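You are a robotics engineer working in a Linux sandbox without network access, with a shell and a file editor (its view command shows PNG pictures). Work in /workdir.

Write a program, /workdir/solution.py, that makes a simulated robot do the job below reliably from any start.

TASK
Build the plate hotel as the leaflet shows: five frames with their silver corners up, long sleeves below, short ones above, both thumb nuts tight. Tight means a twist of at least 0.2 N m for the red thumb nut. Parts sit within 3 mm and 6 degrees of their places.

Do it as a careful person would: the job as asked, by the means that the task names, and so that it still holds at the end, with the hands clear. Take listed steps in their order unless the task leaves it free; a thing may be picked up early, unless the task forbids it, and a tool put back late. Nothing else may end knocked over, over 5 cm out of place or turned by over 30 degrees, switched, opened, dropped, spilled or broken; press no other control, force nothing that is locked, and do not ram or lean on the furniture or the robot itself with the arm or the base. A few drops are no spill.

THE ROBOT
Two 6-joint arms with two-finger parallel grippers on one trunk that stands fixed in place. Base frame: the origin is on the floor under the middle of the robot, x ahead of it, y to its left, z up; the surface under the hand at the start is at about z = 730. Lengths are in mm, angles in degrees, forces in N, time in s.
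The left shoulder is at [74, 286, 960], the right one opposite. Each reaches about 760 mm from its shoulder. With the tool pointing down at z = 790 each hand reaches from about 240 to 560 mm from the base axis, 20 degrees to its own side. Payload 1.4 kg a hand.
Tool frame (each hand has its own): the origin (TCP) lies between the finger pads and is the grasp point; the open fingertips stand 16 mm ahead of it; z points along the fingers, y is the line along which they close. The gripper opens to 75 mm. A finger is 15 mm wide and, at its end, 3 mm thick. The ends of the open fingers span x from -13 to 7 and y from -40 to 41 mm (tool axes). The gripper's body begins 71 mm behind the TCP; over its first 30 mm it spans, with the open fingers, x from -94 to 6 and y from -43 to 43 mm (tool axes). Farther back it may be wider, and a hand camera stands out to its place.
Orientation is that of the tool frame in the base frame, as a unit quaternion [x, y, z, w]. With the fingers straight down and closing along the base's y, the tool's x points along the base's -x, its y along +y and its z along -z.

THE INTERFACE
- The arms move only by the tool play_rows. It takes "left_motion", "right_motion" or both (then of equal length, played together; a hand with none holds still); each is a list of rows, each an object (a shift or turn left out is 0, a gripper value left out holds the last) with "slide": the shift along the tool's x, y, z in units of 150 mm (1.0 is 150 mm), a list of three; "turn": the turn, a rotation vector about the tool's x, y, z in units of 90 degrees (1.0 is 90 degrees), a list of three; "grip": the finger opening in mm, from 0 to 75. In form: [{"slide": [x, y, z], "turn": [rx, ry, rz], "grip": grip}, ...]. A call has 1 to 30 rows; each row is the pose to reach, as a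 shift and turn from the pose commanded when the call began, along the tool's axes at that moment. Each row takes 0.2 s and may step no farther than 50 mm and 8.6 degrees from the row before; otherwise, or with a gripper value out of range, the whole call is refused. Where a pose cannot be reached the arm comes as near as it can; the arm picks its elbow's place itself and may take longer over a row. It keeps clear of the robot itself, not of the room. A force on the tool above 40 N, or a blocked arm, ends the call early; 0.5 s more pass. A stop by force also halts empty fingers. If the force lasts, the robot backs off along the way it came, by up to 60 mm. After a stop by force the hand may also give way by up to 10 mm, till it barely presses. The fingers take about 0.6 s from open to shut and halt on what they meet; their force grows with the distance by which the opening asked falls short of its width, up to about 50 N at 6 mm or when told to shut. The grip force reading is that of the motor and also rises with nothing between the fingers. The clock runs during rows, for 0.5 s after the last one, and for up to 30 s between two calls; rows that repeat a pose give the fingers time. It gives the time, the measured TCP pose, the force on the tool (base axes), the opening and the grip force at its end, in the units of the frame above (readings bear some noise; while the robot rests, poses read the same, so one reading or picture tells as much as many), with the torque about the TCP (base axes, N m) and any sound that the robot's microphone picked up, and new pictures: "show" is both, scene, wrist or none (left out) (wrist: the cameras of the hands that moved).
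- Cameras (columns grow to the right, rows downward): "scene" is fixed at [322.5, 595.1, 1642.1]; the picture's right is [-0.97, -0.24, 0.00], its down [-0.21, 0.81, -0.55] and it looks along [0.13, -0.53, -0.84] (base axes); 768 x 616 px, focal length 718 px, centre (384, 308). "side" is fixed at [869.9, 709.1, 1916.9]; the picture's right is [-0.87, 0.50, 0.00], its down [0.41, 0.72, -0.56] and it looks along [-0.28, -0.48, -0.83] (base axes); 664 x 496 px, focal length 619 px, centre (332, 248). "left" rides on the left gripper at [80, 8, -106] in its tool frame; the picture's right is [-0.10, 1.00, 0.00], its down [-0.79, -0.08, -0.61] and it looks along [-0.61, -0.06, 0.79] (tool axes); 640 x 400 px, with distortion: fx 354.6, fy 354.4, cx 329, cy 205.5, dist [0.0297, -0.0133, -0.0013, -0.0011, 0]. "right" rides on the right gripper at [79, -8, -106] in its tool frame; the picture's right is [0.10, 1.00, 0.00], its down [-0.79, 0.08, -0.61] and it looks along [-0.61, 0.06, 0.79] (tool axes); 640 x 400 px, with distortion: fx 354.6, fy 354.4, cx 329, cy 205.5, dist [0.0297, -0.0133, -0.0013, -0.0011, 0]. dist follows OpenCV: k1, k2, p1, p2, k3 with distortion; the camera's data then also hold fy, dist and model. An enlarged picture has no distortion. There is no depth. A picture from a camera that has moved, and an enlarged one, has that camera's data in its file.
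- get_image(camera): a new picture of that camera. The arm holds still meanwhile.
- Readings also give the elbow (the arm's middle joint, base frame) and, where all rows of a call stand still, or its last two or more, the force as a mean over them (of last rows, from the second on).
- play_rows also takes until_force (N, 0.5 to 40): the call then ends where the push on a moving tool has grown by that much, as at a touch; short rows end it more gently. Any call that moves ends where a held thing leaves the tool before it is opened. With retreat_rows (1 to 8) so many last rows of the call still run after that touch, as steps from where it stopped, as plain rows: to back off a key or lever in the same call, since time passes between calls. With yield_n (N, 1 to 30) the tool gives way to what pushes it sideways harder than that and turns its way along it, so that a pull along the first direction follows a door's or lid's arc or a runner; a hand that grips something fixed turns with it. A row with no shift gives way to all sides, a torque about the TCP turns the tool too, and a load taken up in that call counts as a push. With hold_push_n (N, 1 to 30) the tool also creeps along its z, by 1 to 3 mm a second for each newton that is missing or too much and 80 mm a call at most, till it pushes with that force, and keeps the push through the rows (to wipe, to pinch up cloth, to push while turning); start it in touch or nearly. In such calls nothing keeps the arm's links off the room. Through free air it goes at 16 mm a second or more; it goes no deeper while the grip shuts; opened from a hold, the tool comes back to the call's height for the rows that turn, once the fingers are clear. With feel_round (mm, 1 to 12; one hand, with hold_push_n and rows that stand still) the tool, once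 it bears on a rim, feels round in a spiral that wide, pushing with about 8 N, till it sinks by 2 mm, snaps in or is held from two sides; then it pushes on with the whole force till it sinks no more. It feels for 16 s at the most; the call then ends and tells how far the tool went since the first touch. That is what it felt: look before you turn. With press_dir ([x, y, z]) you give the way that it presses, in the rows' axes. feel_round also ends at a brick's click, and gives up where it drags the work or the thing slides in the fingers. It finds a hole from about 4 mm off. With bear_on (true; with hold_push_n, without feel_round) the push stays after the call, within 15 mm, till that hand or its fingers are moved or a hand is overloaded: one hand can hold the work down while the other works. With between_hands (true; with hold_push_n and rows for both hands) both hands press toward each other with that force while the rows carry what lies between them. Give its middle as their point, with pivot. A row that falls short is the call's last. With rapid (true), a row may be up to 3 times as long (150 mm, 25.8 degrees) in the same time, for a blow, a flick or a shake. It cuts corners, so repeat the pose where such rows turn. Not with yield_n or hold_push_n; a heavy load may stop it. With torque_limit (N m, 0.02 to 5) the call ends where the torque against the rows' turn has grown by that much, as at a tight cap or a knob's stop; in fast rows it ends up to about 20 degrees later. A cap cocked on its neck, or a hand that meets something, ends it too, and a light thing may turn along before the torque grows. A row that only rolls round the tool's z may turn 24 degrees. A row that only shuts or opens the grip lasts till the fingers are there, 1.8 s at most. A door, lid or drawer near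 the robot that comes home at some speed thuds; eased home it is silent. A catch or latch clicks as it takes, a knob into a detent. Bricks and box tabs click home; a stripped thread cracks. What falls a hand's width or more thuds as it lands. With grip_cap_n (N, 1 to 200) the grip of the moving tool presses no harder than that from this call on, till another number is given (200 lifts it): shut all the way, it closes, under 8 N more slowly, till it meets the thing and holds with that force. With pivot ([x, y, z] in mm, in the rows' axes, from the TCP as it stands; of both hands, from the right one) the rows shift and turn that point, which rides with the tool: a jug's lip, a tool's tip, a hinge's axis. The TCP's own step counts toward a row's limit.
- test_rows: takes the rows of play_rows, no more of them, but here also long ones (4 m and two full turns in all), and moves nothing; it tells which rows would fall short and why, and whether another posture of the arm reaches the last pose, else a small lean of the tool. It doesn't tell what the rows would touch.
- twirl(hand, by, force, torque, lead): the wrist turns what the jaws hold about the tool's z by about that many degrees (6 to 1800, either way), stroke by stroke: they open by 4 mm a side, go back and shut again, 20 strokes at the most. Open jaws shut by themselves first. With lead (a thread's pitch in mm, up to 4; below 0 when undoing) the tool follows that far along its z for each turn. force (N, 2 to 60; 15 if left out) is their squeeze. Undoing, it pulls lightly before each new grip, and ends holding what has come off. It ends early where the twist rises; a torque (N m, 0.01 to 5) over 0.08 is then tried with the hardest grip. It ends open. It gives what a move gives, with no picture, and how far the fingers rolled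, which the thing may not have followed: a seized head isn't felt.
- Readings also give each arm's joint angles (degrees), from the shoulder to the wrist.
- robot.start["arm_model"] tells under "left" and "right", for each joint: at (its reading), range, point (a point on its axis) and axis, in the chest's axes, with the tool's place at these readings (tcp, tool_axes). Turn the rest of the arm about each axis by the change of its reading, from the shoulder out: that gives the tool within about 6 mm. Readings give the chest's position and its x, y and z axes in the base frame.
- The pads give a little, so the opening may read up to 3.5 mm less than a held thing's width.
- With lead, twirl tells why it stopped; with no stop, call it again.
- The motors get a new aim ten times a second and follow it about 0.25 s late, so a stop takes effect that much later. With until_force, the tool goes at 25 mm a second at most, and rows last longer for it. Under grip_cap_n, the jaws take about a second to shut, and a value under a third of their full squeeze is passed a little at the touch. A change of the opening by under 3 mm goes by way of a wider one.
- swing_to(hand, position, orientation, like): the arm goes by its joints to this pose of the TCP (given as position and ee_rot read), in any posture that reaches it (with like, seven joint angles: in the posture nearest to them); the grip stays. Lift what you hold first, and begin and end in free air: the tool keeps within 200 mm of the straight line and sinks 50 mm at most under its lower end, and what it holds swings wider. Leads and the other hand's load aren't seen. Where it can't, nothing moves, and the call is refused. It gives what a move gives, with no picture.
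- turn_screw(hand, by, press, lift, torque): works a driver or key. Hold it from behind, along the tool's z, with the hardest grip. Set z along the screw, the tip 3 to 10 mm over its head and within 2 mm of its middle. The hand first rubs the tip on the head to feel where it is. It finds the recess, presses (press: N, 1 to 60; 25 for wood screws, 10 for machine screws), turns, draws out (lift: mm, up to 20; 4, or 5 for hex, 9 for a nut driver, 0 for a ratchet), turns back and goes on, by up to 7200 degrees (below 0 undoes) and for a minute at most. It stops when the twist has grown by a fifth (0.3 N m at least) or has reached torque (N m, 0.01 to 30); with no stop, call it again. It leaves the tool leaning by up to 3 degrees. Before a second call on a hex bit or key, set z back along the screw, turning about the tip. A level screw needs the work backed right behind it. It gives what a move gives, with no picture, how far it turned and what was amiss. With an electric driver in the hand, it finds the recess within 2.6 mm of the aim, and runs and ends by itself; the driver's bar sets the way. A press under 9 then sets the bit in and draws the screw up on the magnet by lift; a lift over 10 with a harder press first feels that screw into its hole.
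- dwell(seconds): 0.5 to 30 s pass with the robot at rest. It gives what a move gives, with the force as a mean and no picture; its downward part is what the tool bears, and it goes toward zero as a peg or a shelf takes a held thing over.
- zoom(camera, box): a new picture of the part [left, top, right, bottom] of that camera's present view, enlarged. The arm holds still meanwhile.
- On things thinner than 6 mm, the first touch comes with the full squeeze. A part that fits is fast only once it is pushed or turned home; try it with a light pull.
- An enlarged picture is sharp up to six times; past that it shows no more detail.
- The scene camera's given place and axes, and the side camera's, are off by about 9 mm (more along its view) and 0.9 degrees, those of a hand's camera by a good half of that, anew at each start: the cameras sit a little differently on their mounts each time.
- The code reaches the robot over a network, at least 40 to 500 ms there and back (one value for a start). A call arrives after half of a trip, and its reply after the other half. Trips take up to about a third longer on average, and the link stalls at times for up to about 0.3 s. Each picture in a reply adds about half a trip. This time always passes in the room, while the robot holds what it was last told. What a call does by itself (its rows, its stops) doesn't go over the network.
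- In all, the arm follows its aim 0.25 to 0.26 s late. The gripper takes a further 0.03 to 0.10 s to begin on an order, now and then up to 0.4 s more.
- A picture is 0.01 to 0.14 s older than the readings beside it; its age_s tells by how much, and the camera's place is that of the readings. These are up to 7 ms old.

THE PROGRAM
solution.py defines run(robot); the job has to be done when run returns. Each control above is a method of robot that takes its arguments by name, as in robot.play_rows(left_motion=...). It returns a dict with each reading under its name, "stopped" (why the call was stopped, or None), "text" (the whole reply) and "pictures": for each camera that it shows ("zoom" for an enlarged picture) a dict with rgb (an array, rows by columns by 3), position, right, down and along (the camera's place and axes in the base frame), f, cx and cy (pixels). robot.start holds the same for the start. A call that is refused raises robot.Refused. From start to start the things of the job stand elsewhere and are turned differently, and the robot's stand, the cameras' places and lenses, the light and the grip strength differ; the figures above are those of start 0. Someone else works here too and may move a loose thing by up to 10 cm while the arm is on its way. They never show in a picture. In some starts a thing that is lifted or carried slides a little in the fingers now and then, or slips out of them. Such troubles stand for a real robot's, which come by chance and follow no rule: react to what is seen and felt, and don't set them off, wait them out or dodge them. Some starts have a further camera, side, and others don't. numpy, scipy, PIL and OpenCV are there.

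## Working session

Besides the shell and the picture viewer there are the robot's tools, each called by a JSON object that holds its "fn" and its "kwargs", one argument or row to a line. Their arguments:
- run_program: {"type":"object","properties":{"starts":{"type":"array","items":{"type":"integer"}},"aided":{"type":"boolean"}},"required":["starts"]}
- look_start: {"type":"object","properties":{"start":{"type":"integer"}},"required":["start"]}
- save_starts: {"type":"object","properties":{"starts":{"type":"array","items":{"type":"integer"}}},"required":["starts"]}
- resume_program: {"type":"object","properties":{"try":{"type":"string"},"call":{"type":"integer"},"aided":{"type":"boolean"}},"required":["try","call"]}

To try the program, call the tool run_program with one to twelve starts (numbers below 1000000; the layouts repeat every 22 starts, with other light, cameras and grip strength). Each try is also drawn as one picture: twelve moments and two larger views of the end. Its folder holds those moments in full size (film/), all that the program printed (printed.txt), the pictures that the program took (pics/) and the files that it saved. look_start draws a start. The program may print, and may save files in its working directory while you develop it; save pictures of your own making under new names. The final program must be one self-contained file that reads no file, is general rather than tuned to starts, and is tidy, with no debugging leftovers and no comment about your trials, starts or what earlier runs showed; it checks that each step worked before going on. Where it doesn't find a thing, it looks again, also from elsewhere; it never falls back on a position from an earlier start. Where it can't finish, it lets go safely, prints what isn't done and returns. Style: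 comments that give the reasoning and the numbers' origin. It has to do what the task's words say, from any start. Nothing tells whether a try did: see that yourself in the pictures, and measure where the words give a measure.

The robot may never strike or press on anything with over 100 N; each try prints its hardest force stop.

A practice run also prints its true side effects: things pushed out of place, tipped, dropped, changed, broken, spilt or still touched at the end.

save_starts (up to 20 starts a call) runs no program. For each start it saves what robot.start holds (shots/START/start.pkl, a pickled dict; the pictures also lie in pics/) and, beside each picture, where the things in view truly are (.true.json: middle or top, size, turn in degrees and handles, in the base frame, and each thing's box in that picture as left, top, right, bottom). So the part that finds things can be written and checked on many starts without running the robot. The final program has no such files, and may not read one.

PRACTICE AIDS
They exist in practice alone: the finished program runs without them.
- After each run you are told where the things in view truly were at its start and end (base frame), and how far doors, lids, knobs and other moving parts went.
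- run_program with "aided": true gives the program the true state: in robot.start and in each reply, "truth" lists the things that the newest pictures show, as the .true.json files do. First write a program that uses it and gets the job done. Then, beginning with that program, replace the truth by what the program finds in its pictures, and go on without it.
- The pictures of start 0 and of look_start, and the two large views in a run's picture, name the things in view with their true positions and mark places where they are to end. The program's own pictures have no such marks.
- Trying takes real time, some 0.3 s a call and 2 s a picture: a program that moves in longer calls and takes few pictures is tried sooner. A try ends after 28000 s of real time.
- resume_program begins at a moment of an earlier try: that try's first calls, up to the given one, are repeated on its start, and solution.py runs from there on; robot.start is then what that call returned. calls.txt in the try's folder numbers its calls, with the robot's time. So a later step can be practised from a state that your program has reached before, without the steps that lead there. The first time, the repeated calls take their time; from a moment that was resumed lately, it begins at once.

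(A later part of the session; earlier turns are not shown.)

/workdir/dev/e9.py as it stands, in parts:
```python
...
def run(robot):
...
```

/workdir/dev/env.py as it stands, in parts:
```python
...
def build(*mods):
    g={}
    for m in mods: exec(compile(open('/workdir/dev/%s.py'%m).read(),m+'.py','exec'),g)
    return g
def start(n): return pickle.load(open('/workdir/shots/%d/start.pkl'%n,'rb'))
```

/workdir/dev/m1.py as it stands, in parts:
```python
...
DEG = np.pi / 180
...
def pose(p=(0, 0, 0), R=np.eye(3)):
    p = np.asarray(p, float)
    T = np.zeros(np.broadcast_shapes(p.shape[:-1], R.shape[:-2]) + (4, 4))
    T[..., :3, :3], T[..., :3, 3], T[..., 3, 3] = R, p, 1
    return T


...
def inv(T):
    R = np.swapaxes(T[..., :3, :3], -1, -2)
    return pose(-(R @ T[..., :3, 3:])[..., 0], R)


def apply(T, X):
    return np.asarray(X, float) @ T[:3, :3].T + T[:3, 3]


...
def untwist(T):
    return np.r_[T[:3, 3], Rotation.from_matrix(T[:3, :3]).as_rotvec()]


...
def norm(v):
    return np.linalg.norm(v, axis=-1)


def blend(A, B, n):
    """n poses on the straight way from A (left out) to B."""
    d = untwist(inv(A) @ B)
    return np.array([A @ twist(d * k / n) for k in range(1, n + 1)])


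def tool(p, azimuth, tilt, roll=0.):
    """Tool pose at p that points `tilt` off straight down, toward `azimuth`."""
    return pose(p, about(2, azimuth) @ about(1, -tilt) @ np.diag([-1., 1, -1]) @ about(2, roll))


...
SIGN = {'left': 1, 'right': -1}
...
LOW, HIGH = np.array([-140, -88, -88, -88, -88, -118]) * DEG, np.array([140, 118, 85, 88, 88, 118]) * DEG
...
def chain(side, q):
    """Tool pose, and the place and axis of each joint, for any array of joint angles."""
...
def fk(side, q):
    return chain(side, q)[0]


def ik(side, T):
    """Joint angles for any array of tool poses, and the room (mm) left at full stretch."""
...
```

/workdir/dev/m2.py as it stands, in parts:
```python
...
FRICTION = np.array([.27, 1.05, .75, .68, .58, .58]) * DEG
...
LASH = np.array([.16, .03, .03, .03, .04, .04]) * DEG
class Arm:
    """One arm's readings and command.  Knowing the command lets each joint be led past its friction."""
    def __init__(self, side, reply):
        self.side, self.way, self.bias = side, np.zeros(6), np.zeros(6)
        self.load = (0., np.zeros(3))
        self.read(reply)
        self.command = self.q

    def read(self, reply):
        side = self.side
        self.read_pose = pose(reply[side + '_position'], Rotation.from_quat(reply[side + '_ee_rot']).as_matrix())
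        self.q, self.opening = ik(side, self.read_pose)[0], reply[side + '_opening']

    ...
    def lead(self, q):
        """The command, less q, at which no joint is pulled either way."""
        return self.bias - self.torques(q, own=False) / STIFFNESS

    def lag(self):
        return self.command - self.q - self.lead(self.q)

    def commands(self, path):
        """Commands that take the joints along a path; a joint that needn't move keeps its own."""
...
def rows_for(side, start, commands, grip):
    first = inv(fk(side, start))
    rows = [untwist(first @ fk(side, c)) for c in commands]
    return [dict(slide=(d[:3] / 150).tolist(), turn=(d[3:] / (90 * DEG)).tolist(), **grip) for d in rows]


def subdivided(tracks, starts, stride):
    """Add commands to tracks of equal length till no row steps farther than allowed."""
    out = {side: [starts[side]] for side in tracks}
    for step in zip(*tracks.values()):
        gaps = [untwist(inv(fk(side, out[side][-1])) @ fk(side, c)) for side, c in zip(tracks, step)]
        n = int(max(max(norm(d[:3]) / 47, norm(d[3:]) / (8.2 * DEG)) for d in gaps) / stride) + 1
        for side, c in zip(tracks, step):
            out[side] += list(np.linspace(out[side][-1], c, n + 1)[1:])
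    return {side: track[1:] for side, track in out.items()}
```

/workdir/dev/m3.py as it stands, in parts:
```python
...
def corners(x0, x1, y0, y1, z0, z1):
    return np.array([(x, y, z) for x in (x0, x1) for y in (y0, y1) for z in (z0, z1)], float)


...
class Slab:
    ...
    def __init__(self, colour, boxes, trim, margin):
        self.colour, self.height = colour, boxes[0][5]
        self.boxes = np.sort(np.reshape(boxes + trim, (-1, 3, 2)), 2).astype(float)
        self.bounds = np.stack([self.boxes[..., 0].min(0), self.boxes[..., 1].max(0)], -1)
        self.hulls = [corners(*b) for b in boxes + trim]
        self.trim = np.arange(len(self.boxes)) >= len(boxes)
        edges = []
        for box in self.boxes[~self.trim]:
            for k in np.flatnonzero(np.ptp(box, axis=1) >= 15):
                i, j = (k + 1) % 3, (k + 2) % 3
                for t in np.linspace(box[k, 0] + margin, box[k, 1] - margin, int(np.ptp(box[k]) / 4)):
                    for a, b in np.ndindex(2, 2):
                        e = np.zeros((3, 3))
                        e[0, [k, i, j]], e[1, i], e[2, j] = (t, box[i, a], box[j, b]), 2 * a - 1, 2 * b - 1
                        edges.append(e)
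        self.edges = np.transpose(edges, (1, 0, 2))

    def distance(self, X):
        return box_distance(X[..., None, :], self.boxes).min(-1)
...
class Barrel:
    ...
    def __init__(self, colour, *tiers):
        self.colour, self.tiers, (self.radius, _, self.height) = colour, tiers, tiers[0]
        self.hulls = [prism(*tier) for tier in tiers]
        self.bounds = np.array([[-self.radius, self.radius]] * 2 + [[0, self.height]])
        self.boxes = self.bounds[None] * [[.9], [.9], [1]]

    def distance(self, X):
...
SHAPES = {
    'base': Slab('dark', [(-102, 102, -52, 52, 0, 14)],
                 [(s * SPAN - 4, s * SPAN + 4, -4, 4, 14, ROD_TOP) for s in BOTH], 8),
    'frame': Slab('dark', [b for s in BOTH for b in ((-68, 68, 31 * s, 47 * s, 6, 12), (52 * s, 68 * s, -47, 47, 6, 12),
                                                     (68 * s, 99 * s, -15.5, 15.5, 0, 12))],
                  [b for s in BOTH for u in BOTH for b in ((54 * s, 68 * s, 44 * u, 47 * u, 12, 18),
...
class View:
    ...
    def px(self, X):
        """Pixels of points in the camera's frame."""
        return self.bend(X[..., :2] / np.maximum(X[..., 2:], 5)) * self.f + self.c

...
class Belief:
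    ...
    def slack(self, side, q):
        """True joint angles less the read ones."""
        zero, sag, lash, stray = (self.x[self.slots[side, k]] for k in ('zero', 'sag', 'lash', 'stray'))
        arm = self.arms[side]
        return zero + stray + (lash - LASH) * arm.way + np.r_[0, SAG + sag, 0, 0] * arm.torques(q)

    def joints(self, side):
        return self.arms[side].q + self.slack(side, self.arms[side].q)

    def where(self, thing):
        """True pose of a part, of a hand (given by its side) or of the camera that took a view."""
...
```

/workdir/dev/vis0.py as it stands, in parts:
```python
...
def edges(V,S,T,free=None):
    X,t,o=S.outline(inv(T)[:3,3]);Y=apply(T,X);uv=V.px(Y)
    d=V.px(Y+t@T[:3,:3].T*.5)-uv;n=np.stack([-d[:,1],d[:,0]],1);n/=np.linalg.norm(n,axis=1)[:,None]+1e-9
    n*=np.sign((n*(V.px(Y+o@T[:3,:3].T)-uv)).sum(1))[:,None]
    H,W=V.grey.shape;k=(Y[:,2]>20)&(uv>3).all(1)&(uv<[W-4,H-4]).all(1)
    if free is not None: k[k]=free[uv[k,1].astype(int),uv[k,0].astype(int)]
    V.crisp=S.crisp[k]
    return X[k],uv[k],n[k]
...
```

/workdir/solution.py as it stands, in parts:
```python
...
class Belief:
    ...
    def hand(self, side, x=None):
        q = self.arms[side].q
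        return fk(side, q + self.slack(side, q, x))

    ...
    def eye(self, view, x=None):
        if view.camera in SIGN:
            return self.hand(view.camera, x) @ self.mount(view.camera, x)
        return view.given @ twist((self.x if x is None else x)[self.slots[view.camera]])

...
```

```bash
cd /workdir; cat dev/dbg.py dev/env.py dev/lay.py dev/x0.py dev/e9.py dev/b6.py
```

```text
import pickle
np.set_printoptions(precision=2,suppress=True,linewidth=200)
LOG=[];TAG=[''];NPIC=[0];FITS=[]
KIND={'hotel base':'base','plate frame':'frame','long sleeve':'long','short sleeve':'short','red thumb nut':'nut'}
HALFH={'base':107,'frame':9,'long':20,'short':12,'nut':8,'plate':3}
def draw(B,view,name=None,hulls=False,save=True):
    im=cv2.resize((255*(view.rgb/255.)**.7).astype(np.uint8),None,fx=2,fy=2,interpolation=cv2.INTER_CUBIC)
    if hulls: im[cv2.resize(np.uint8(np.isfinite(B.depths(view,[]))),None,fx=2,fy=2)>0,0]=200
    for p,f in FITS:
        if not hasattr(f,'trace'): continue
        uv=f.trace.uv if hasattr(f,'rod') else view.px(apply(f.T,f.trace.X))
        for u,m in zip(uv,f.met): cv2.circle(im,tuple(int(v) for v in (u*2+.5)*16),16,((0,255,0) if f.taken else (255,160,0)) if m else (255,0,0),-1,cv2.LINE_AA,4)
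        cv2.putText(im,'%s %.2f/%.2f'%(p.kind[:2],f.good,f.share),tuple(int(v) for v in uv.mean(0)*2+[12,-12]),0,.5,(255,0,255),1,cv2.LINE_AA)
    FITS.clear()
    if save: NPIC[0]+=1;cv2.imwrite('d%03d_%s.jpg'%(NPIC[0],name or view.camera),im[...,::-1],[cv2.IMWRITE_JPEG_QUALITY,80])
    return im
def compare(B,truth):
    """match parts to truth; returns text"""
    out=[];left=list(B.parts)
    for t in truth:
        k=KIND.get(t['name']);L=[p for p in left if p.kind==k]
        d=lambda p:apply(B.where(p),[0,0,HALFH[k]])-t['centre']
        p=min(L,key=lambda p:norm(d(p))) if L else None
        if p is None or norm(d(p))>40: out.append((k,None,t));continue
        left.remove(p);T=B.where(p)
        out.append((k,np.r_[d(p),wrap(yaw_of(T)/DEG-t['yaw'],180) if k in('frame','base') else np.arccos(abs(T[2,2]))/DEG-t['tilt']],t))
    return out,[p for p in left if p.kind!='plate']
import sys,pickle,json,glob,time
sys.path.insert(0,'/workdir/dev')
def build(*mods):
    g={}
    for m in mods: exec(compile(open('/workdir/dev/%s.py'%m).read(),m+'.py','exec'),g)
    return g
def start(n): return pickle.load(open('/workdir/shots/%d/start.pkl'%n,'rb'))
import json,sys,pickle,numpy as np
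def layout(n):
    L={}
    import glob
    for f in glob.glob('/workdir/shots/%d/pics/*.true.json'%n)+glob.glob('/workdir/shots/%d/pics/*.true.json'%(n+22)):
        j=json.load(open(f))
        for t in (j if isinstance(j,list) else j.get('things') or j.get('truth')):
            L.setdefault((t['name'],tuple(np.round(np.array(t['centre'])/8))),t)
    out=[]
    for t in L.values():
        if not any(u['name']==t['name'] and np.linalg.norm(np.subtract(u['centre'],t['centre']))<6 for u in out): out.append(t)
    return sorted(out,key=lambda t:t['name'])
if __name__=='__main__':
    for n in map(int,sys.argv[1:]):
        print(n,'; '.join('%s %d,%d,%d y%d%s'%(t['name'].split()[0 if 'sleeve' in t['name'] else -1],*t['centre'],t['yaw'],' T%d'%t['tilt'] if t['tilt']>1 else '') for t in layout(n)))

PAD=np.array([-2.5,0,12.])
def padpose(p,az,tilt,pad=PAD): return tool(p,az,tilt)@pose(-pad)
def survey(rig,side,name=None,fingers=False,d=True):
    B=rig.belief;v=rig.look(side);F=[B.see_fingers(v)] if fingers else []
    F+=[B.see(v,p) for p in sorted(B.parts,key=lambda p:(p.kind not in('frame','base'),norm(B.where(p)[:3,3]-B.eye(v)[:3,3]))) if p.kind!='nut' or p.hand]
    if d: draw(B,v,F,name)
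    return v
def both(rig,T): rig.follow({s:rig.line(s,T[s]) for s in T})
def setup(robot):
    rig=Rig(robot);B=rig.belief;V=rig.note(robot.start)
    for k,T,t in true_parts(robot.start['truth']): B.put(Part(k,T),T,[.4,.4,.1,1e-3,1e-3,.006])
    for s in SIGN: B.see_fingers(V[s])
    for s in SIGN: rig.swing(s,tool([330,280*SIGN[s],990],0,0))
    for p,az,tilt in (([400,250,900],10,5),([420,200,1010],-35,10),([380,300,850],25,15),([330,280,1000],0,10)):
        both(rig,{s:tool(np.array(p)*[1,SIGN[s],1],az*SIGN[s]*DEG,tilt*DEG) for s in SIGN})
        for s in SIGN: survey(rig,s,fingers=True,d=False)
    return rig
def nearest(B,kind,xy): return min((p for p in B.parts if p.kind==kind),key=lambda p:norm(B.where(p)[:2,3]-xy))
def pick(rig,side,part,G,opening,mass=0):
    B=rig.belief;a=rig.arms[side]
    T=G(B.where(part));TAG[0]='over'
    rig.go(side,shifted(T,[0,0,1000-T[2,3]]),grip=opening)
    rig.go(side,shifted(T,[0,0,70]))
    B.loosen(part,[20,20,0,0,0,.2]);survey(rig,side,'hover');T=G(B.where(part));TAG[0]='down'
    rig.go(side,shifted(T,[0,0,8]),20);rig.go(side,T,4);print('trim',rig.trim(side,T,[PAD],1,2,(1,1,1)))
    TAG[0]='grip';print('opening',rig.grip(side,0),rig.reply[side+'_gripper_force'])
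    B.put(part,B.where(part),[2,2,2,.03,.03,.03],side);a.load=(mass,part.rest[:3,3]);TAG[0]='lift'
    rig.go(side,shifted(B.hand(side),[0,0,20]),8);print('lag after lift',(a.lag()-a.way*FRICTION)/DEG,a.bias/DEG)
    rig.go(side,shifted(T,[0,0,1000-T[2,3]]));survey(rig,side,'held');against(rig,part,'held')
def observer(B,side,base):
    c=B.where(base)[:3,3]
    return tool(c+[-35,185*SIGN[side],300],-68*SIGN[side]*DEG,40*DEG)
def rod(B,base,side):
    return max((apply(B.where(base),[s*SPAN,0,ROD_TOP]) for s in(-1,1)),key=lambda p:p[1]*SIGN[side])
OTHER={'left':'right','right':'left'}
def thread(rig,side,part,base,goal,points,depth,release=True,opening=65):
    B=rig.belief;o=OTHER[side];a=rig.arms[side]
    T=lambda h: shifted(goal(),[0,0,h])@inv(inv(B.hand(side))@B.where(part))
    TAG[0]='carry';both(rig,{side:T(40),o:observer(B,o,base)});rig.go(side,T(7),10)
    for k in range(2):
        B.loosen(part,[1,1,1,.01,.01,.01])
        for c in (side,o):
            v=survey(rig,c,'rod'+c)
            if k: z=rig.zoom(v,[rod(B,base,side)-[0,0,25],rod(B,base,side)+[0,0,25]],10);draw(B,z,[B.see(z,part)],'zoom'+c)
        against(rig,part,'at rod');against(rig,base)
        print('trim',rig.trim(side,T(6),apply(inv(B.hand(side))@B.where(part),points),.6))
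    G=inv(B.hand(side))@B.where(part);T0=T(0)
    for h in depth:
        TAG[0]='in';rig.go(side,shifted(T0,[0,0,-h]),4 if h<15 else 10,free=False)
        print(h,'off',B.hand(side)[:3,3]-T0[:3,3],'lag',(a.lag()-a.way*FRICTION)/DEG,rig.reply[side+'_ft_force'])
    rig.look(o);rig.look('scene');against(rig,part,'on rod');against(rig,base)
    if release:
        rig.grip(side,opening);print(rig.reply['text'].split('chest axes')[1][60:]);a.load=(0,np.zeros(3))
        B.put(part,shifted(goal(),[0,0,-200]),[1,1,30,.001,.001,.01])
        rig.go(side,shifted(T0,[0,0,45]));rig.look('scene');print([t for t in rig.reply['truth'] if t['centre'][2]>745 and abs(t['centre'][0]-goal()[0,3])<15])

def tr(rig,kind,xy,cam='scene'):
    rig.look(cam);L=[t for k,_,t in true_parts(rig.reply['truth']) if k==kind]
    t=min(L,key=lambda t:norm(np.array(t['centre'][:2])-xy)) if L else None
    return t and (t['centre'],t['yaw'],t['tilt'])
def run(robot):
  try:
    rig=setup(robot);B=rig.belief;base=nearest(B,'base',[0,0]);side='right';a=rig.arms[side]
    p=nearest(B,'nut',[312,-202]);tilt=20*DEG
    T=padpose(apply(B.where(p),[0,0,12.5]),20*DEG,tilt)
    rig.go(side,shifted(T,[0,0,200]),grip=45);rig.go(side,shifted(T,[0,0,50]))
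    v=survey(rig,side,'hover');rig.zoom(v,[B.where(p)[:3,3]],25)
    t=tr(rig,'nut',[312,-202],side);print(t);B.put(p,flat(*t[0][:2]),[.3]*3+[.001]*3)
    T=padpose(apply(B.where(p),[0,0,12.5]),20*DEG,tilt)
    rig.go(side,shifted(T,[0,0,8]),20);rig.go(side,T,4);rig.trim(side,T,[PAD],1,3,(1,1,1))
    print('opening',rig.grip(side,0),rig.reply[side+'_gripper_force'])
    G=inv(B.hand(side))@B.where(p);G[1,3]=0
    B.put(p,B.hand(side)@G,[.7,.7,.7,.01,.01,.01],side)
    rig.go(side,shifted(B.hand(side),[0,0,20]),8);rig.go(side,shifted(T,[0,0,250]))
    R=rod(B,base,side);rad=np.arctan2(R[1]+300,R[0]-60)
    at=lambda az,h: pose(R+[0,0,h],about(2,az-20*DEG))@inv(G)
    A=75*DEG
    both(rig,{side:at(rad+A,30),'left':observer(B,'left',base)});rig.go(side,at(rad+A,6),10)
    v=survey(rig,side,'own');rig.zoom(v,[R,R+[0,0,20]],15)
    v=survey(rig,'left','obs');rig.zoom(v,[R,R+[0,0,20]],15);against(rig,p);against(rig,base)
    R=rod(B,base,side);G=inv(B.hand(side))@B.where(p);G=G@pose([0,0,0],about(2,-yaw_of(B.where(p))+rad+A-20*DEG))
    rig.trim(side,at(rad+A,4),[G[:3,3]],.6,5)
    for d in (6,4):
        rig.sink(side,d);print('sunk',B.where(p)[:3,3]-R,a.lag()/DEG)
    v=rig.look('left');rig.zoom(v,[R,R+[0,0,20]],15);against(rig,p)
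    h=B.where(p)[2,3]-R[2]
    for k in range(14):
        azs=rad+np.linspace(A,-A,20)[1:]
        TAG[0]='turn'
        rig.follow({side:list(ik(side,np.array([at(z,h-(3 if k<2 else 0)) for z in azs]))[0])},free=False)
        print(k,'t',rig.reply['t'],'turned; pos',B.where(p)[:3,3]-R,'lag',(a.lag()-a.way*FRICTION)/DEG,rig.reply['right_wrist_torque'],rig.reply['text'].split('chest axes')[1][60:])
        rig.grip(side,42)
        if k<3 or k%3==1:
            print('   ',tr(rig,'nut',R[:2],'left'),[t['centre'] for t in rig.reply['truth'] if 'base' in t['name']])
            if k%3==1: rig.zoom(rig.look('left'),[R,R+[0,0,20]],15)
        h-=1.25*150/360
        TAG[0]='back'
        rig.follow({side:list(ik(side,np.array([at(z,h) for z in rad+np.linspace(-A,A,20)[1:]]))[0])})
        print('   back',B.where(p)[:3,3]-R,rig.grip(side,0))
  finally: pickle.dump(LOG,open('log.pkl','wb'))
from env import *
globals().update(build('m1','m2','m3','m5','dbg'))
from lay import layout
from PIL import Image
for n in (map(int,sys.argv[1:]) if sys.argv[1:] else range(40)):
    s=start(n);arms={k:Arm(k,s) for k in SIGN};B=World(arms);V={k:View(k,p) for k,p in s['pictures'].items()};t0=time.time();ims=[]
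    for k in SIGN: B.mounts[k]=inv(arms[k].read_pose)@V[k].given;B.see_fingers(V[k])
    FITS.clear();c=[]
    for k in ('scene','side','left','right'):
        if k in V: c.append(len(B.survey(V[k])));ims.append(draw(B,V[k],save=False,hulls=True))
    m,extra=compare(B,layout(n%22));E=np.array([e for _,e,_ in m if e is not None]);R=B.room()
    print(n,c,'%.1fs'%(time.time()-t0),'plate',None if R is None else (R[:2,3].round(),round(yaw_of(R)/DEG,1)),'err',E.mean(0)[:2],abs(E-E.mean(0)*[1,1,0,0]).max(0),'miss',[(k,t['centre'][:2]) for k,e,t in m if e is None],'extra',[(p.kind,B.where(p)[:2,3].round(),p.votes) for p in extra])
    if sys.argv[1:]:
        for i,im in enumerate(ims): Image.fromarray(im).save('/tmp/v%d_%d.png'%(n,i))
```

View /workdir/start0/pics/000_scene.png

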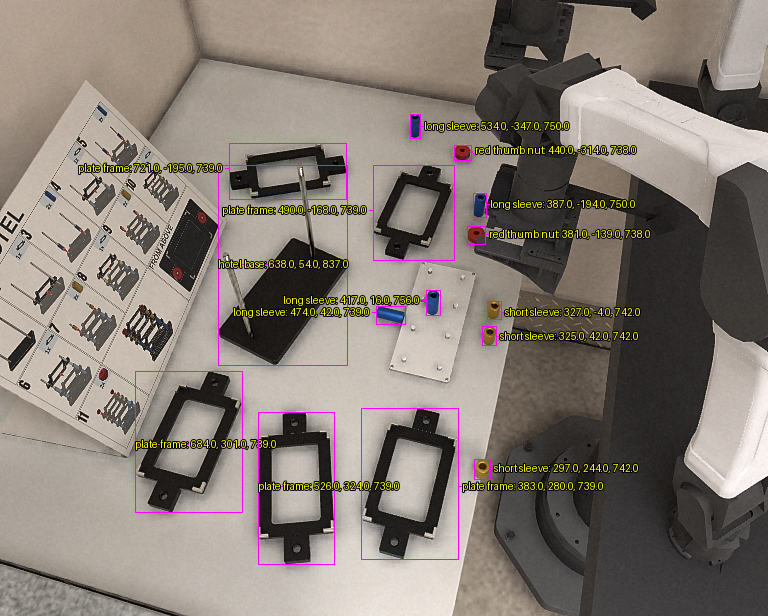

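```bash
cd /workdir/dev; python3 lay.py $(seq 0 21) | sed 's/frame/F/g; s/short/s/g; s/long/L/g; s/nut/n/g; s/,739//g; s/,750//g; s/,742//g; s/,738//g; s/,837//g' | sed -E 's/([Lsn] [-0-9,]+) y[-0-9]+/\1/g'; python3 b6.py 2>&1 | head -22 | cut -c1-90
```

```text
0 base 638,54 y76; L 474,42 T90; L 417,16,756; L 387,-194; L 534,-347; F 684,301 y-90; F 721,-195 y27; F 526,324 y-70; F 490,-168 y85; F 383,280 y-90; n 440,-314; n 381,-139; s 297,244; s 350,-211; s 325,42; s 327,-4
1 base 555,30 y-90; L 683,48; L 317,-10; L 480,101; L 474,-49 T90; F 643,346 y-103; F 756,-170 y-49; F 510,301 y-88; F 536,-248 y-87; F 383,263 y-81; n 348,-221; n 437,-244; s 436,-129; s 380,97,748; s 643,100; s 326,-99
2 base 523,40 y-87; L 416,-181; L 388,-136; L 677,-5; L 370,-182; F 661,323 y-94; F 605,-234 y82; F 533,345 y89; F 427,-317 y48; F 385,305 y-115; n 437,-130; n 301,-4; s 434,-29,748; s 413,51,748; s 623,124; s 678,59
3 base 496,-67 y-87; L 371,-167,756; L 647,-97; L 417,70; L 358,-22,756; F 593,267 y77; F 747,-194 y-1; F 456,199 y-89; F 481,-382 y174; F 320,197 y-104; n 472,-225; n 488,-274; s 341,-302; s 537,103; s 281,-184; s 287,-286
4 base 602,-1 y-86; L 751,-75; L 430,-89,756; L 380,93; L 449,-155; F 676,243 y-90; F 757,-284 y-18; F 561,256 y-92; F 565,-283 y-94; F 427,279 y-83; n 509,-457; n 406,-329; s 457,-275; s 385,-281; s 692,3; s 645,-146
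5 base 596,32 y-125; L 355,148; L 309,-244; L 335,-357; L 445,-89; F 634,279 y-98; F 682,-233 y-100; F 503,278 y-95; F 536,-202 y-85; F 371,294 y-94; n 356,-83; n 513,-352; s 371,-267; s 425,-195; s 353,-157; s 331,-14
6 base 498,18 y-86; L 598,17; L 333,-179; L 683,-85; L 627,-31; F 585,283 y-95; F 588,-240 y84; F 459,256 y-86; F 442,-282 y-99; F 340,278 y-90; n 364,-125; n 312,-317; s 418,60 T90; s 276,79; s 275,-135; s 348,2,748
7 base 565,26 y-79; L 379,45,756; L 315,-62; L 349,-240; L 417,35,756; F 646,288 y-94; F 775,-189 y46; F 512,277 y-95; F 464,-231 y-102; F 386,244 y-88; n 492,-403; n 565,-328; s 334,107; s 690,31; s 368,-188; s 327,-9
8 base 590,7 y94; L 668,141; L 454,-171; L 491,25; L 386,160; F 651,323 y-95; F 768,-211 y69; F 511,299 y-94; F 553,-316 y105; F 381,300 y-85; n 523,147; n 405,-161; s 325,162; s 354,-249; s 398,-101; s 450,-123
9 base 454,6 y-90; L 552,-61; L 315,80,756; L 582,18; L 323,-147; F 539,243 y-85; F 688,-276 y72; F 405,304 y-86; F 405,-220 y-89; F 278,267 y-85; n 590,-124; n 312,-202; s 367,-21; s 228,103; s 259,-235; s 597,-61
10 base 568,-3 y-91; L 329,-56; L 429,-58,756; L 458,124; L 433,-177; F 644,218 y-92; F 663,-245 y110; F 517,269 y-86; F 494,-355 y-90; F 383,230 y-90; n 378,-293; n 373,-345; s 420,30,748; s 484,74; s 552,-191; s 325,-130
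11 base 480,-31 y-90; L 385,-146; L 625,1; L 275,-153; L 434,104; F 573,227 y-87; F 708,-283 y12; F 457,232 y-91; F 473,-266 y-89; F 335,230 y-86; n 408,-431; n 325,-265; s 486,101; s 290,102; s 569,42; s 350,-197
12 base 583,40 y-9; L 676,136; L 509,-65; L 559,-127; L 422,-11,756; F 627,324 y-94; F 701,-285 y64; F 507,282 y-91; F 428,-338 y-138; F 379,304 y96; n 378,-197; n 358,-114; s 357,169; s 348,-71 T90; s 449,-122; s 512,-109
13 base 595,-96 y89; L 722,-197; L 327,-176; L 326,6; L 403,-232; F 629,158 y-95; F 713,-353 y-153; F 498,159 y-94; F 485,-343 y88; F 365,212 y-91; n 338,-42; n 402,-292; s 490,11; s 344,-399; s 376,-351; s 379,75
14 base 598,6 y-96; L 434,-141; L 341,-114; L 472,-100; L 315,-5; F 653,270 y-86; F 748,-245 y138; F 517,232 y-89; F 535,-237 y-77; F 396,297 y-85; n 464,54 T3; n 555,-379; s 326,-52; s 345,-246; s 422,-316; s 310,160
15 base 581,67 y32; L 406,-247; L 434,42,756; L 395,117,756; L 354,-229; F 627,291 y-88; F 764,-141 y-159; F 507,282 y-91; F 550,-243 y-91; F 382,307 y-83; n 463,-107; n 459,-251; s 324,-142; s 387,-98; s 342,-53; s 328,-9
16 base 582,-12 y26; L 419,-101; L 683,119; L 357,-163; L 335,167; F 658,277 y-89; F 683,-233 y-44; F 501,210 y-90; F 507,-259 y-84; F 381,313 y-90; n 379,-298; n 364,-372; s 600,128; s 370,-236; s 331,-322; s 389,35,748
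17 base 496,-51 y-82; L 366,-84,756; L 476,89; L 353,61,756; L 620,-73; F 605,208 y-97; F 689,-226 y-13; F 468,224 y-85; F 476,-356 y64; F 334,243 y-94; n 311,-236; n 291,-52; s 261,-188; s 378,-207; s 656,42; s 283,-312
18 base 464,30 y-93; L 379,-116; L 599,43; L 413,160; L 585,129; F 636,311 y-81; F 666,-283 y168; F 433,353 y-92; F 436,-247 y-93; F 308,313 y82; n 327,-246; n 351,-182; s 312,170; s 540,193; s 280,15; s 327,-139
19 base 590,-37 y176; L 593,-174; L 333,-14; L 333,-223; L 323,-181; F 631,167 y-84; F 745,-332 y58; F 508,216 y-91; F 566,-332 y-76; F 377,165 y-99; n 425,-223; n 380,-331; s 408,-96,748; s 688,-163; s 335,-103; s 399,-422
20 base 579,-10 y-91; L 689,-20; L 484,79; L 378,-208; L 360,-167; F 667,232 y-90; F 720,-284 y86; F 543,225 y-92; F 522,-290 y-82; F 393,245 y97; n 406,-286; n 334,-404; s 337,28; s 561,-153; s 435,-405; s 452,-145
21 base 455,30 y-90; L 648,54; L 367,48; L 566,25; L 307,49,756; F 543,307 y-104; F 592,-205 y-16; F 399,258 y-93; F 412,-252 y-88; F 283,286 y-91; n 317,-94; n 319,-182; s 237,58; s 344,127,748; s 225,-70; s 432,-107
0 [13, 16, 16, 14] 3.4s plate (array([406.,  25.]), np.float64(-0.3)) err [-3.41 -5.6 ] [1
1 [16, 17, 6, 15] 3.0s plate (array([414.,  35.]), np.float64(0.3)) err [4.   5.17] [1.8  
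2 [12, 17, 14, 14] 3.0s plate (array([407.,  29.]), np.float64(-0.2)) err [-2.97 -0.78] [1
3 [13, 17, 13, 9] 2.7s plate (array([360., -71.]), np.float64(-0.5)) err [ 0.04 -1.15] [3.
4 [13, 17, 7, 11] 2.9s plate (array([466., -22.]), np.float64(0.1)) err [ 6.79 -1.99] [1.4
5 [11, 17, 14, 15] 3.1s plate (array([412.,  37.]), np.float64(0.8)) err [3.58 6.79] [4.38
6 [15, 17, 8, 10] 2.5s plate (array([364.,  23.]), np.float64(-0.1)) err [ 4.83 -6.9 ] [1.
7 [17, 12, 13, 16] 3.0s plate (array([414.,  30.]), np.float64(0.8)) err [4.99 0.99] [5.17
8 [16, 11, 10, 10] 2.5s plate (array([400.,  30.]), np.float64(-0.6)) err [-9.49 -0.45] [3
9 [13, 11, 11, 10] 2.1s plate (array([317.,  26.]), np.float64(-0.2)) err [ 6.95 -4.71] [1
10 [15, 16, 12, 15] 2.7s plate (array([409., -21.]), np.float64(0.2)) err [-0.18 -0.73] [1
11 [17, 11, 15, 16] 2.8s plate (array([361., -18.]), np.float64(0.1)) err [1.86 2.4 ] [1.2
12 [14, 17, 15, 13] 2.8s plate (array([407.,  20.]), np.float64(0.0)) err [ -2.18 -10.3 ] 
13 [17, 16, 8, 10] 2.5s plate (array([429., -70.]), np.float64(0.5)) err [19.44  0.62] [3.
14 [17, 14, 12, 15] 2.9s plate (array([406.,  36.]), np.float64(0.1)) err [-3.54  6.04] [1
15 [11, 17, 16, 15] 2.7s plate (array([417.,  30.]), np.float64(0.1)) err [7.77 0.48] [1.5
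16 [15, 16, 5, 14] 2.4s plate (array([420.,  29.]), np.float64(0.1)) err [10.05 -1.46] [0.
17 [11, 17, 15, 13] 2.5s plate (array([355., -20.]), np.float64(0.1)) err [-4.46  0.47] [1
18 [8, 16, 11, 11] 2.0s plate (array([359.,  31.]), np.float64(-0.4)) err [-0.55 -0.  ] [2
19 [17, 16, 13, 17] 2.8s plate (array([413., -69.]), np.float64(0.2)) err [3.97 1.46] [1.3
20 [16, 15, 6, 15] 2.4s plate (array([413., -17.]), np.float64(0.5)) err [3.97 3.31] [3.34
21 [10, 14, 13, 12] 2.1s plate (array([300.,  28.]), np.float64(-0.6)) err [-9.42 -3.27] [
```

```bash
cd /workdir/dev; python3 - <<'E'
from env import *
import numpy as np
np.set_printoptions(precision=2,suppress=True,linewidth=200)
for n in range(0,40,2):
    s=start(n);P=s['pictures']
    print(n,[(k,np.round(P[k]['position']).tolist(),round(P[k]['f'])) for k in ('scene','side') if k in P])
E
for r in 011 012 013 014; do echo $r; grep -n zoom ../runs/${r}_start9/calls.txt | cut -c1-100| head -12; done
```

```text
0 [('scene', [322.0, 595.0, 1642.0], 718), ('side', [870.0, 709.0, 1917.0], 619)]
2 [('scene', [322.0, 172.0, 1850.0], 740), ('side', [677.0, 597.0, 1637.0], 513)]
4 [('scene', [325.0, 0.0, 1819.0], 733), ('side', [660.0, 697.0, 1450.0], 513)]
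6 [('scene', [18.0, 134.0, 1819.0], 747), ('side', [511.0, 677.0, 1630.0], 526)]
8 [('scene', [503.0, 94.0, 1860.0], 647), ('side', [278.0, 644.0, 1587.0], 535)]
10 [('scene', [758.0, 39.0, 2146.0], 842), ('side', [104.0, 1009.0, 1577.0], 681)]
12 [('scene', [220.0, 822.0, 1416.0], 765), ('side', [871.0, 743.0, 1416.0], 538)]
14 [('scene', [342.0, 770.0, 1457.0], 742), ('side', [-294.0, 1246.0, 1791.0], 681)]
16 [('scene', [122.0, 304.0, 2126.0], 846), ('side', [676.0, 628.0, 1614.0], 506)]
18 [('scene', [111.0, 149.0, 1779.0], 830), ('side', [583.0, 789.0, 1450.0], 568)]
20 [('scene', [674.0, 19.0, 1815.0], 744), ('side', [302.0, 565.0, 1610.0], 602)]
22 [('scene', [282.0, 144.0, 1819.0], 663), ('side', [306.0, 813.0, 1397.0], 600)]
24 [('scene', [258.0, 77.0, 1851.0], 765), ('side', [47.0, 751.0, 1369.0], 668)]
26 [('scene', [601.0, -220.0, 1813.0], 634), ('side', [337.0, 636.0, 1523.0], 560)]
28 [('scene', [45.0, 122.0, 1831.0], 734), ('side', [138.0, 864.0, 1916.0], 681)]
30 [('scene', [285.0, 55.0, 1845.0], 690), ('side', [830.0, 466.0, 1666.0], 437)]
32 [('scene', [243.0, 81.0, 1807.0], 669), ('side', [872.0, 530.0, 1486.0], 501)]
34 [('scene', [106.0, 98.0, 1843.0], 792), ('side', [179.0, 669.0, 1594.0], 654)]
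36 [('scene', [48.0, -20.0, 2142.0], 846), ('side', [447.0, 637.0, 1617.0], 551)]
38 [('scene', [707.0, 29.0, 1795.0], 701), ('side', [-75.0, 815.0, 2274.0], 681)]
011
012
35:35 46.8 s zoom
37:37 48.1 s zoom
67:67 91.9 s zoom
69:69 93.3 s zoom
013
014
18:18 23.4 s zoom
29:29 39.8 s zoom
31:31 41.0 s zoom
39:39 48.1 s zoom
49:49 68.0 s zoom
65:65 107.2 s zoom
80:80 146.2 s zoom
95:95 185.1 s zoom
110:110 223.9 s zoom
```

```bash
cd /workdir/dev; cp m4.py old2_m4.py
cat > m4.py <<'E'


# ---------------------------------------------------------------- moving and looking

def paced(side, path, stride):
    """Rows along a path of joint angles: one for each stride in mm, shorter ones at both ends."""
    fine = np.concatenate([np.linspace(a, b, 12, endpoint=False) for a, b in zip(path, path[1:])] + [path[-1:]])
    change = np.diff(fk(side, fine), axis=0)
    # A turn counts as the way of a point 300 mm off the hand.
    way = np.r_[0, np.cumsum(np.maximum(norm(change[:, :3, 3]), 300 * norm(norm(change[:, :3, :3])) / np.sqrt(2)))]
    shares = np.r_[.6, np.ones(int(way[-1] / stride)), .25]
    return np.stack([np.interp(way[-1] * np.cumsum(shares) / shares.sum(), way, q) for q in fine.T], -1)


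class Rig:
    """The robot with what is believed of it: moves to true poses and takes pictures."""

    def __init__(self, robot):
        self.robot, self.reply = robot, robot.start
        self.arms = {side: Arm(side, robot.start) for side in SIGN}
        self.world = Planner(self.arms)
        self.views = {name: View(name, picture) for name, picture in robot.start['pictures'].items()}
        for side, arm in self.arms.items():
            self.world.mounts[side] = inv(arm.read_pose) @ self.views[side].given

    def note(self, reply):
        self.reply = reply
        for arm in self.arms.values():
            arm.read(reply)

    def take_charge(self, side):
        """Swing to where the hand is: that is the one move after which its command is known for certain."""
        arm = self.arms[side]
        q = np.clip(arm.q, LOW, HIGH)
        T = fk(side, q)
        self.note(self.robot.swing_to(hand=side, position=T[:3, 3].tolist(), like=self.reply[side + '_joint angles'],
                                      orientation=Rotation.from_matrix(T[:3, :3]).as_quat().tolist()))
        arm.command, arm.way, arm.astray = q, np.zeros(6), False

    def send(self, tracks, grip=None, **options):
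        """Play tracks of joint commands, of equal length; grip is an opening for all hands that take part."""
        tracks = {side: np.clip(track, LOW, HIGH) for side, track in tracks.items()}
        tracks = subdivided(tracks, {side: self.arms[side].command for side in tracks})
        grip = {} if grip is None else {'grip': float(grip)}
        for i in range(0, max(map(len, tracks.values())), 30):
            rows = {s + '_motion': rows_for(s, self.arms[s].command, t[i:i + 30], grip) for s, t in tracks.items()}
            self.note(self.robot.play_rows(**rows, **options))
            for side, track in tracks.items():
                self.arms[side].command = track[i:i + 30][-1]
                if self.reply['stopped']:
                    self.arms[side].command, self.arms[side].astray = self.arms[side].q, True
            log(self)  # DEV
            if self.reply['stopped']:
                raise Mishap('a move was stopped: %s' % self.reply['stopped'])

    def follow(self, paths, grip=None, free=True, **options):
        """Lead arms along paths of true joint angles.  In free air what is left over teaches the bias."""
        tracks = {}
        for side, path in paths.items():
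            tracks[side] = self.arms[side].commands([q - self.world.slack(side, q) for q in np.r_[path, path[-1:]]])
        self.send(tracks, grip, **options)
        for side in paths if free else ():
            arm = self.arms[side]
            miss = (arm.lag() - arm.way * FRICTION) * arm.moved
            if abs(miss).max() > 4 * DEG:
                arm.astray = True
                say('held up', miss / DEG)  # DEV
                raise Mishap('the %s arm is held up' % side)
            arm.bias = arm.bias + np.where(abs(miss) > .6 * DEG, .7, .35) * miss

    def go(self, side, T, stride=30., **options):
        """Move a hand along the straight line to a pose."""
        q, room = ik(side, blend(self.world.where(side), T, 6))
        if room.min() < 0:
            raise Mishap('the %s hand cannot reach so far' % side)
        self.follow({side: paced(side, np.r_[[self.world.joints(side)], q], stride)}, **options)

    def travel(self, side, q, **options):
        """Move an arm to a posture, round all that is in the way."""
        if abs(q - self.world.joints(side)).max() > 2 * DEG or options:
            self.follow({side: paced(side, self.world.route(side, q), 36.)}, **options)

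    def grip(self, sides, opening, **options):
        self.send({side: [self.arms[side].command] for side in sides}, opening, **options)

    def nudge(self, side, step, rows=1):
        """Turn some joints a little.  The others get a command in the middle of their friction, and so stay."""
        arm, way = self.arms[side], np.sign(step)
        first = arm.q + arm.lead(arm.q) + way * (FRICTION + 2 * LASH * (way != arm.way))
        arm.way = np.where(way != 0, way, arm.way)
        self.send({side: [first + step * (k + 1) / rows for k in range(rows)]})

    def trim(self, side, goal, points, tolerance, tries, weights=(1, 1, .4)):
        """Bring points of the tool to where they lie at the goal pose; gives what is left, in mm.

        Each joint that moves errs by about 0.15 degrees, so the fewest and lightest joints do it."""
        arm = self.arms[side]
        for attempt in range(tries + 1):
            T = self.world.where(side)
            here = apply(T, points)
            miss = (apply(goal, points) - here) * weights
            turn = T[:3, :3] @ untwist(inv(T) @ goal)[3:]
            say('   trim', (miss / weights).ravel(), turn / DEG)  # DEV
            if norm(miss).max() < tolerance or attempt == tries:
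                return norm(miss).max()
            places, axes = chain(side, arm.q)[1:]
            A = np.concatenate([(np.cross(axes, p - places) * weights).T for p in here] + [30 * axes.T])
            b, options = np.r_[miss.ravel(), 30 * turn], []
            for used in np.array(list(np.ndindex((2,) * 6)))[1:]:
                step = used * np.linalg.solve((A * used).T @ (A * used) + 15 ** 2 * np.eye(6), (A * used).T @ b)
                risk = norm(A.T) * used * np.where(np.sign(step) == arm.way, .14, .2) * DEG
                options.append((norm(A @ step - b) ** 2 + risk @ risk, step))
            self.nudge(side, min(options, key=lambda o: o[0])[1])

    def sink(self, side, depth, rows):
        """Lower a hand by its shoulder alone: at the height of the rod tips that is straight down."""
        places, axes = chain(side, self.arms[side].q)[1:]
        lever = np.cross(axes[1], self.world.where(side)[:3, 3] - places[1])[2]
        self.nudge(side, np.eye(6)[1] * -depth / lever, rows)

    def view_of(self, camera, picture):
        view = View(camera, picture)
        if camera in SIGN:
            # A hand camera's data tell the arm's pose more finely, and more lately, than the readings.
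            self.arms[camera].q = ik(camera, view.given @ inv(self.world.mounts[camera]))[0]
        return view

    def look(self, camera):
        reply = self.robot.get_image(camera=camera)
        TRUTH[:] = reply.get('truth') or []  # DEV
        return self.view_of(camera, reply['pictures'][camera])

    def zoom(self, camera, points, margin):
        """Enlarge the part of a camera's view that shows these points of the room, with a margin in mm."""
        view = self.views[camera]
        X = apply(inv(self.world.where(view)), points)
        uv, pad = view.px(X), margin * view.f[0] / max(X[:, 2].min(), 50)
        half = np.clip(((np.ptp(uv, axis=0) / 2 + pad) / view.size).max(), 1 / 12, .5) * view.size
        middle = np.clip((uv.min(0) + uv.max(0)) / 2, half, view.size - half)
        box = [int(v) for v in np.r_[middle - half, middle + half]]
        return self.view_of(camera, self.robot.zoom(camera=camera, box=box)['pictures']['zoom'])
E
python3 - <<'E'
import re
s=open('m2.py').read()
s=s.replace("def subdivided(tracks, starts, stride):","def subdivided(tracks, starts):").replace(" for d in gaps) / stride) + 1"," for d in gaps)) + 1")
s=s.replace("        self.command = self.q\n\n    def read","        self.command, self.astray = self.q, True\n\n    def read")
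open('m2.py','w').write(s)
s=open('m3.py').read()
s=s.replace("        self.edges = np.transpose(edges, (1, 0, 2))\n","        self.edges = np.transpose(edges, (1, 0, 2))\n        self.skin = np.r_[self.edges[0][::7], corners(*self.bounds.ravel()).clip(*self.boxes[0].T)]\n")
s=s.replace("        self.boxes = self.bounds[None] * [[.9], [.9], [1]]\n","        self.boxes, self.skin = self.bounds[None] * [[.9], [.9], [1]], np.concatenate(self.hulls)[::3]\n")
s=s.replace("np.r_[self.edges[0][::7], corners(*self.bounds.ravel()).clip(*self.boxes[0].T)]","self.edges[0][::7]")
open('m3.py','w').write(s)
E
python3 - <<'E'
from env import *
globals().update(build('m1','m2','m3','m5a'))
print({k:len(s.skin) for k,s in SHAPES.items()})
PAD=np.array([-2.5,0,12.])
def holding(p,az,t): return tool(p,az,t)@pose(-PAD)
def ok(T,m=3,r=5):
    q,room=ik('right',T);return (room>r)&((q>LOW+m*DEG)&(q<HIGH-m*DEG)).all(-1)
print('stroke half range by distance/tilt')
for d in (440,470,500,520,540,560,580,600):
    row=[]
    for t in (15,20,25,30,35,40,45):
        az=np.arange(0,91,2.5)*DEG
        o=ok(holding(np.array([60+d,-300,950.]),az,np.full(len(az),t*DEG)))
        row.append(az[np.argmin(np.r_[o,False])-1]/DEG if o[0] else -1)
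    print(d,np.round(row))
print('max reach by tilt / pad height')
for t in (20,25,30,35,40,45,50,53,56,58,60,62):
    row=[]
    for z in (742,748,764,800,900,985,1005):
        d=np.arange(380,780.);o=ok(holding(np.c_[60+d,0*d-300,0*d+z],0.,t*DEG),2,3)
        row.append(d[o].max() if o.any() else 0)
    print(t,row)
E
```

```text
{'base': 44, 'frame': 91, 'plate': 41, 'long': 8, 'short': 8, 'nut': 16}
stroke half range by distance/tilt
440 [82. 82. 82. 82. 82. 82. 80.]
470 [60. 70. 72. 75. 78. 78. 78.]
500 [-1. 48. 60. 68. 70. 72. 72.]
520 [-1. -1. 42. 55. 63. 65. 68.]
540 [-1. -1. 12. 40. 52. 58. 63.]
560 [-1. -1. -1. 20. 40. 50. 55.]
580 [-1. -1. -1. -1. 25. 40. 48.]
600 [-1. -1. -1. -1. -1. 25. 40.]
max reach by tilt / pad height
20 [np.float64(579.0), np.float64(579.0), np.float64(577.0), np.float64(572.0), np.float64(543.0), np.float64(499.0), np.float64(486.0)]
25 [np.float64(601.0), np.float64(601.0), np.float64(599.0), np.float64(595.0), np.float64(567.0), np.float64(524.0), np.float64(511.0)]
30 [np.float64(623.0), np.float64(622.0), np.float64(621.0), np.float64(617.0), np.float64(591.0), np.float64(550.0), np.float64(537.0)]
35 [np.float64(643.0), np.float64(643.0), np.float64(642.0), np.float64(639.0), np.float64(614.0), np.float64(576.0), np.float64(563.0)]
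40 [np.float64(663.0), np.float64(663.0), np.float64(663.0), np.float64(660.0), np.float64(638.0), np.float64(601.0), np.float64(590.0)]
45 [np.float64(682.0), np.float64(682.0), np.float64(682.0), np.float64(680.0), np.float64(660.0), np.float64(626.0), np.float64(615.0)]
50 [np.float64(699.0), np.float64(699.0), np.float64(700.0), np.float64(698.0), np.float64(682.0), np.float64(650.0), np.float64(640.0)]
53 [np.float64(708.0), np.float64(709.0), np.float64(709.0), np.float64(709.0), np.float64(694.0), np.float64(665.0), np.float64(655.0)]
56 [np.float64(717.0), np.float64(718.0), np.float64(718.0), np.float64(719.0), np.float64(706.0), np.float64(678.0), np.float64(669.0)]
58 [np.float64(723.0), np.float64(723.0), np.float64(724.0), np.float64(725.0), np.float64(713.0), np.float64(687.0), np.float64(678.0)]
60 [np.float64(728.0), np.float64(728.0), np.float64(730.0), np.float64(731.0), np.float64(720.0), np.float64(695.0), np.float64(687.0)]
62 [np.float64(732.0), np.float64(733.0), np.float64(735.0), np.float64(736.0), np.float64(727.0), np.float64(704.0), np.float64(696.0)]
```

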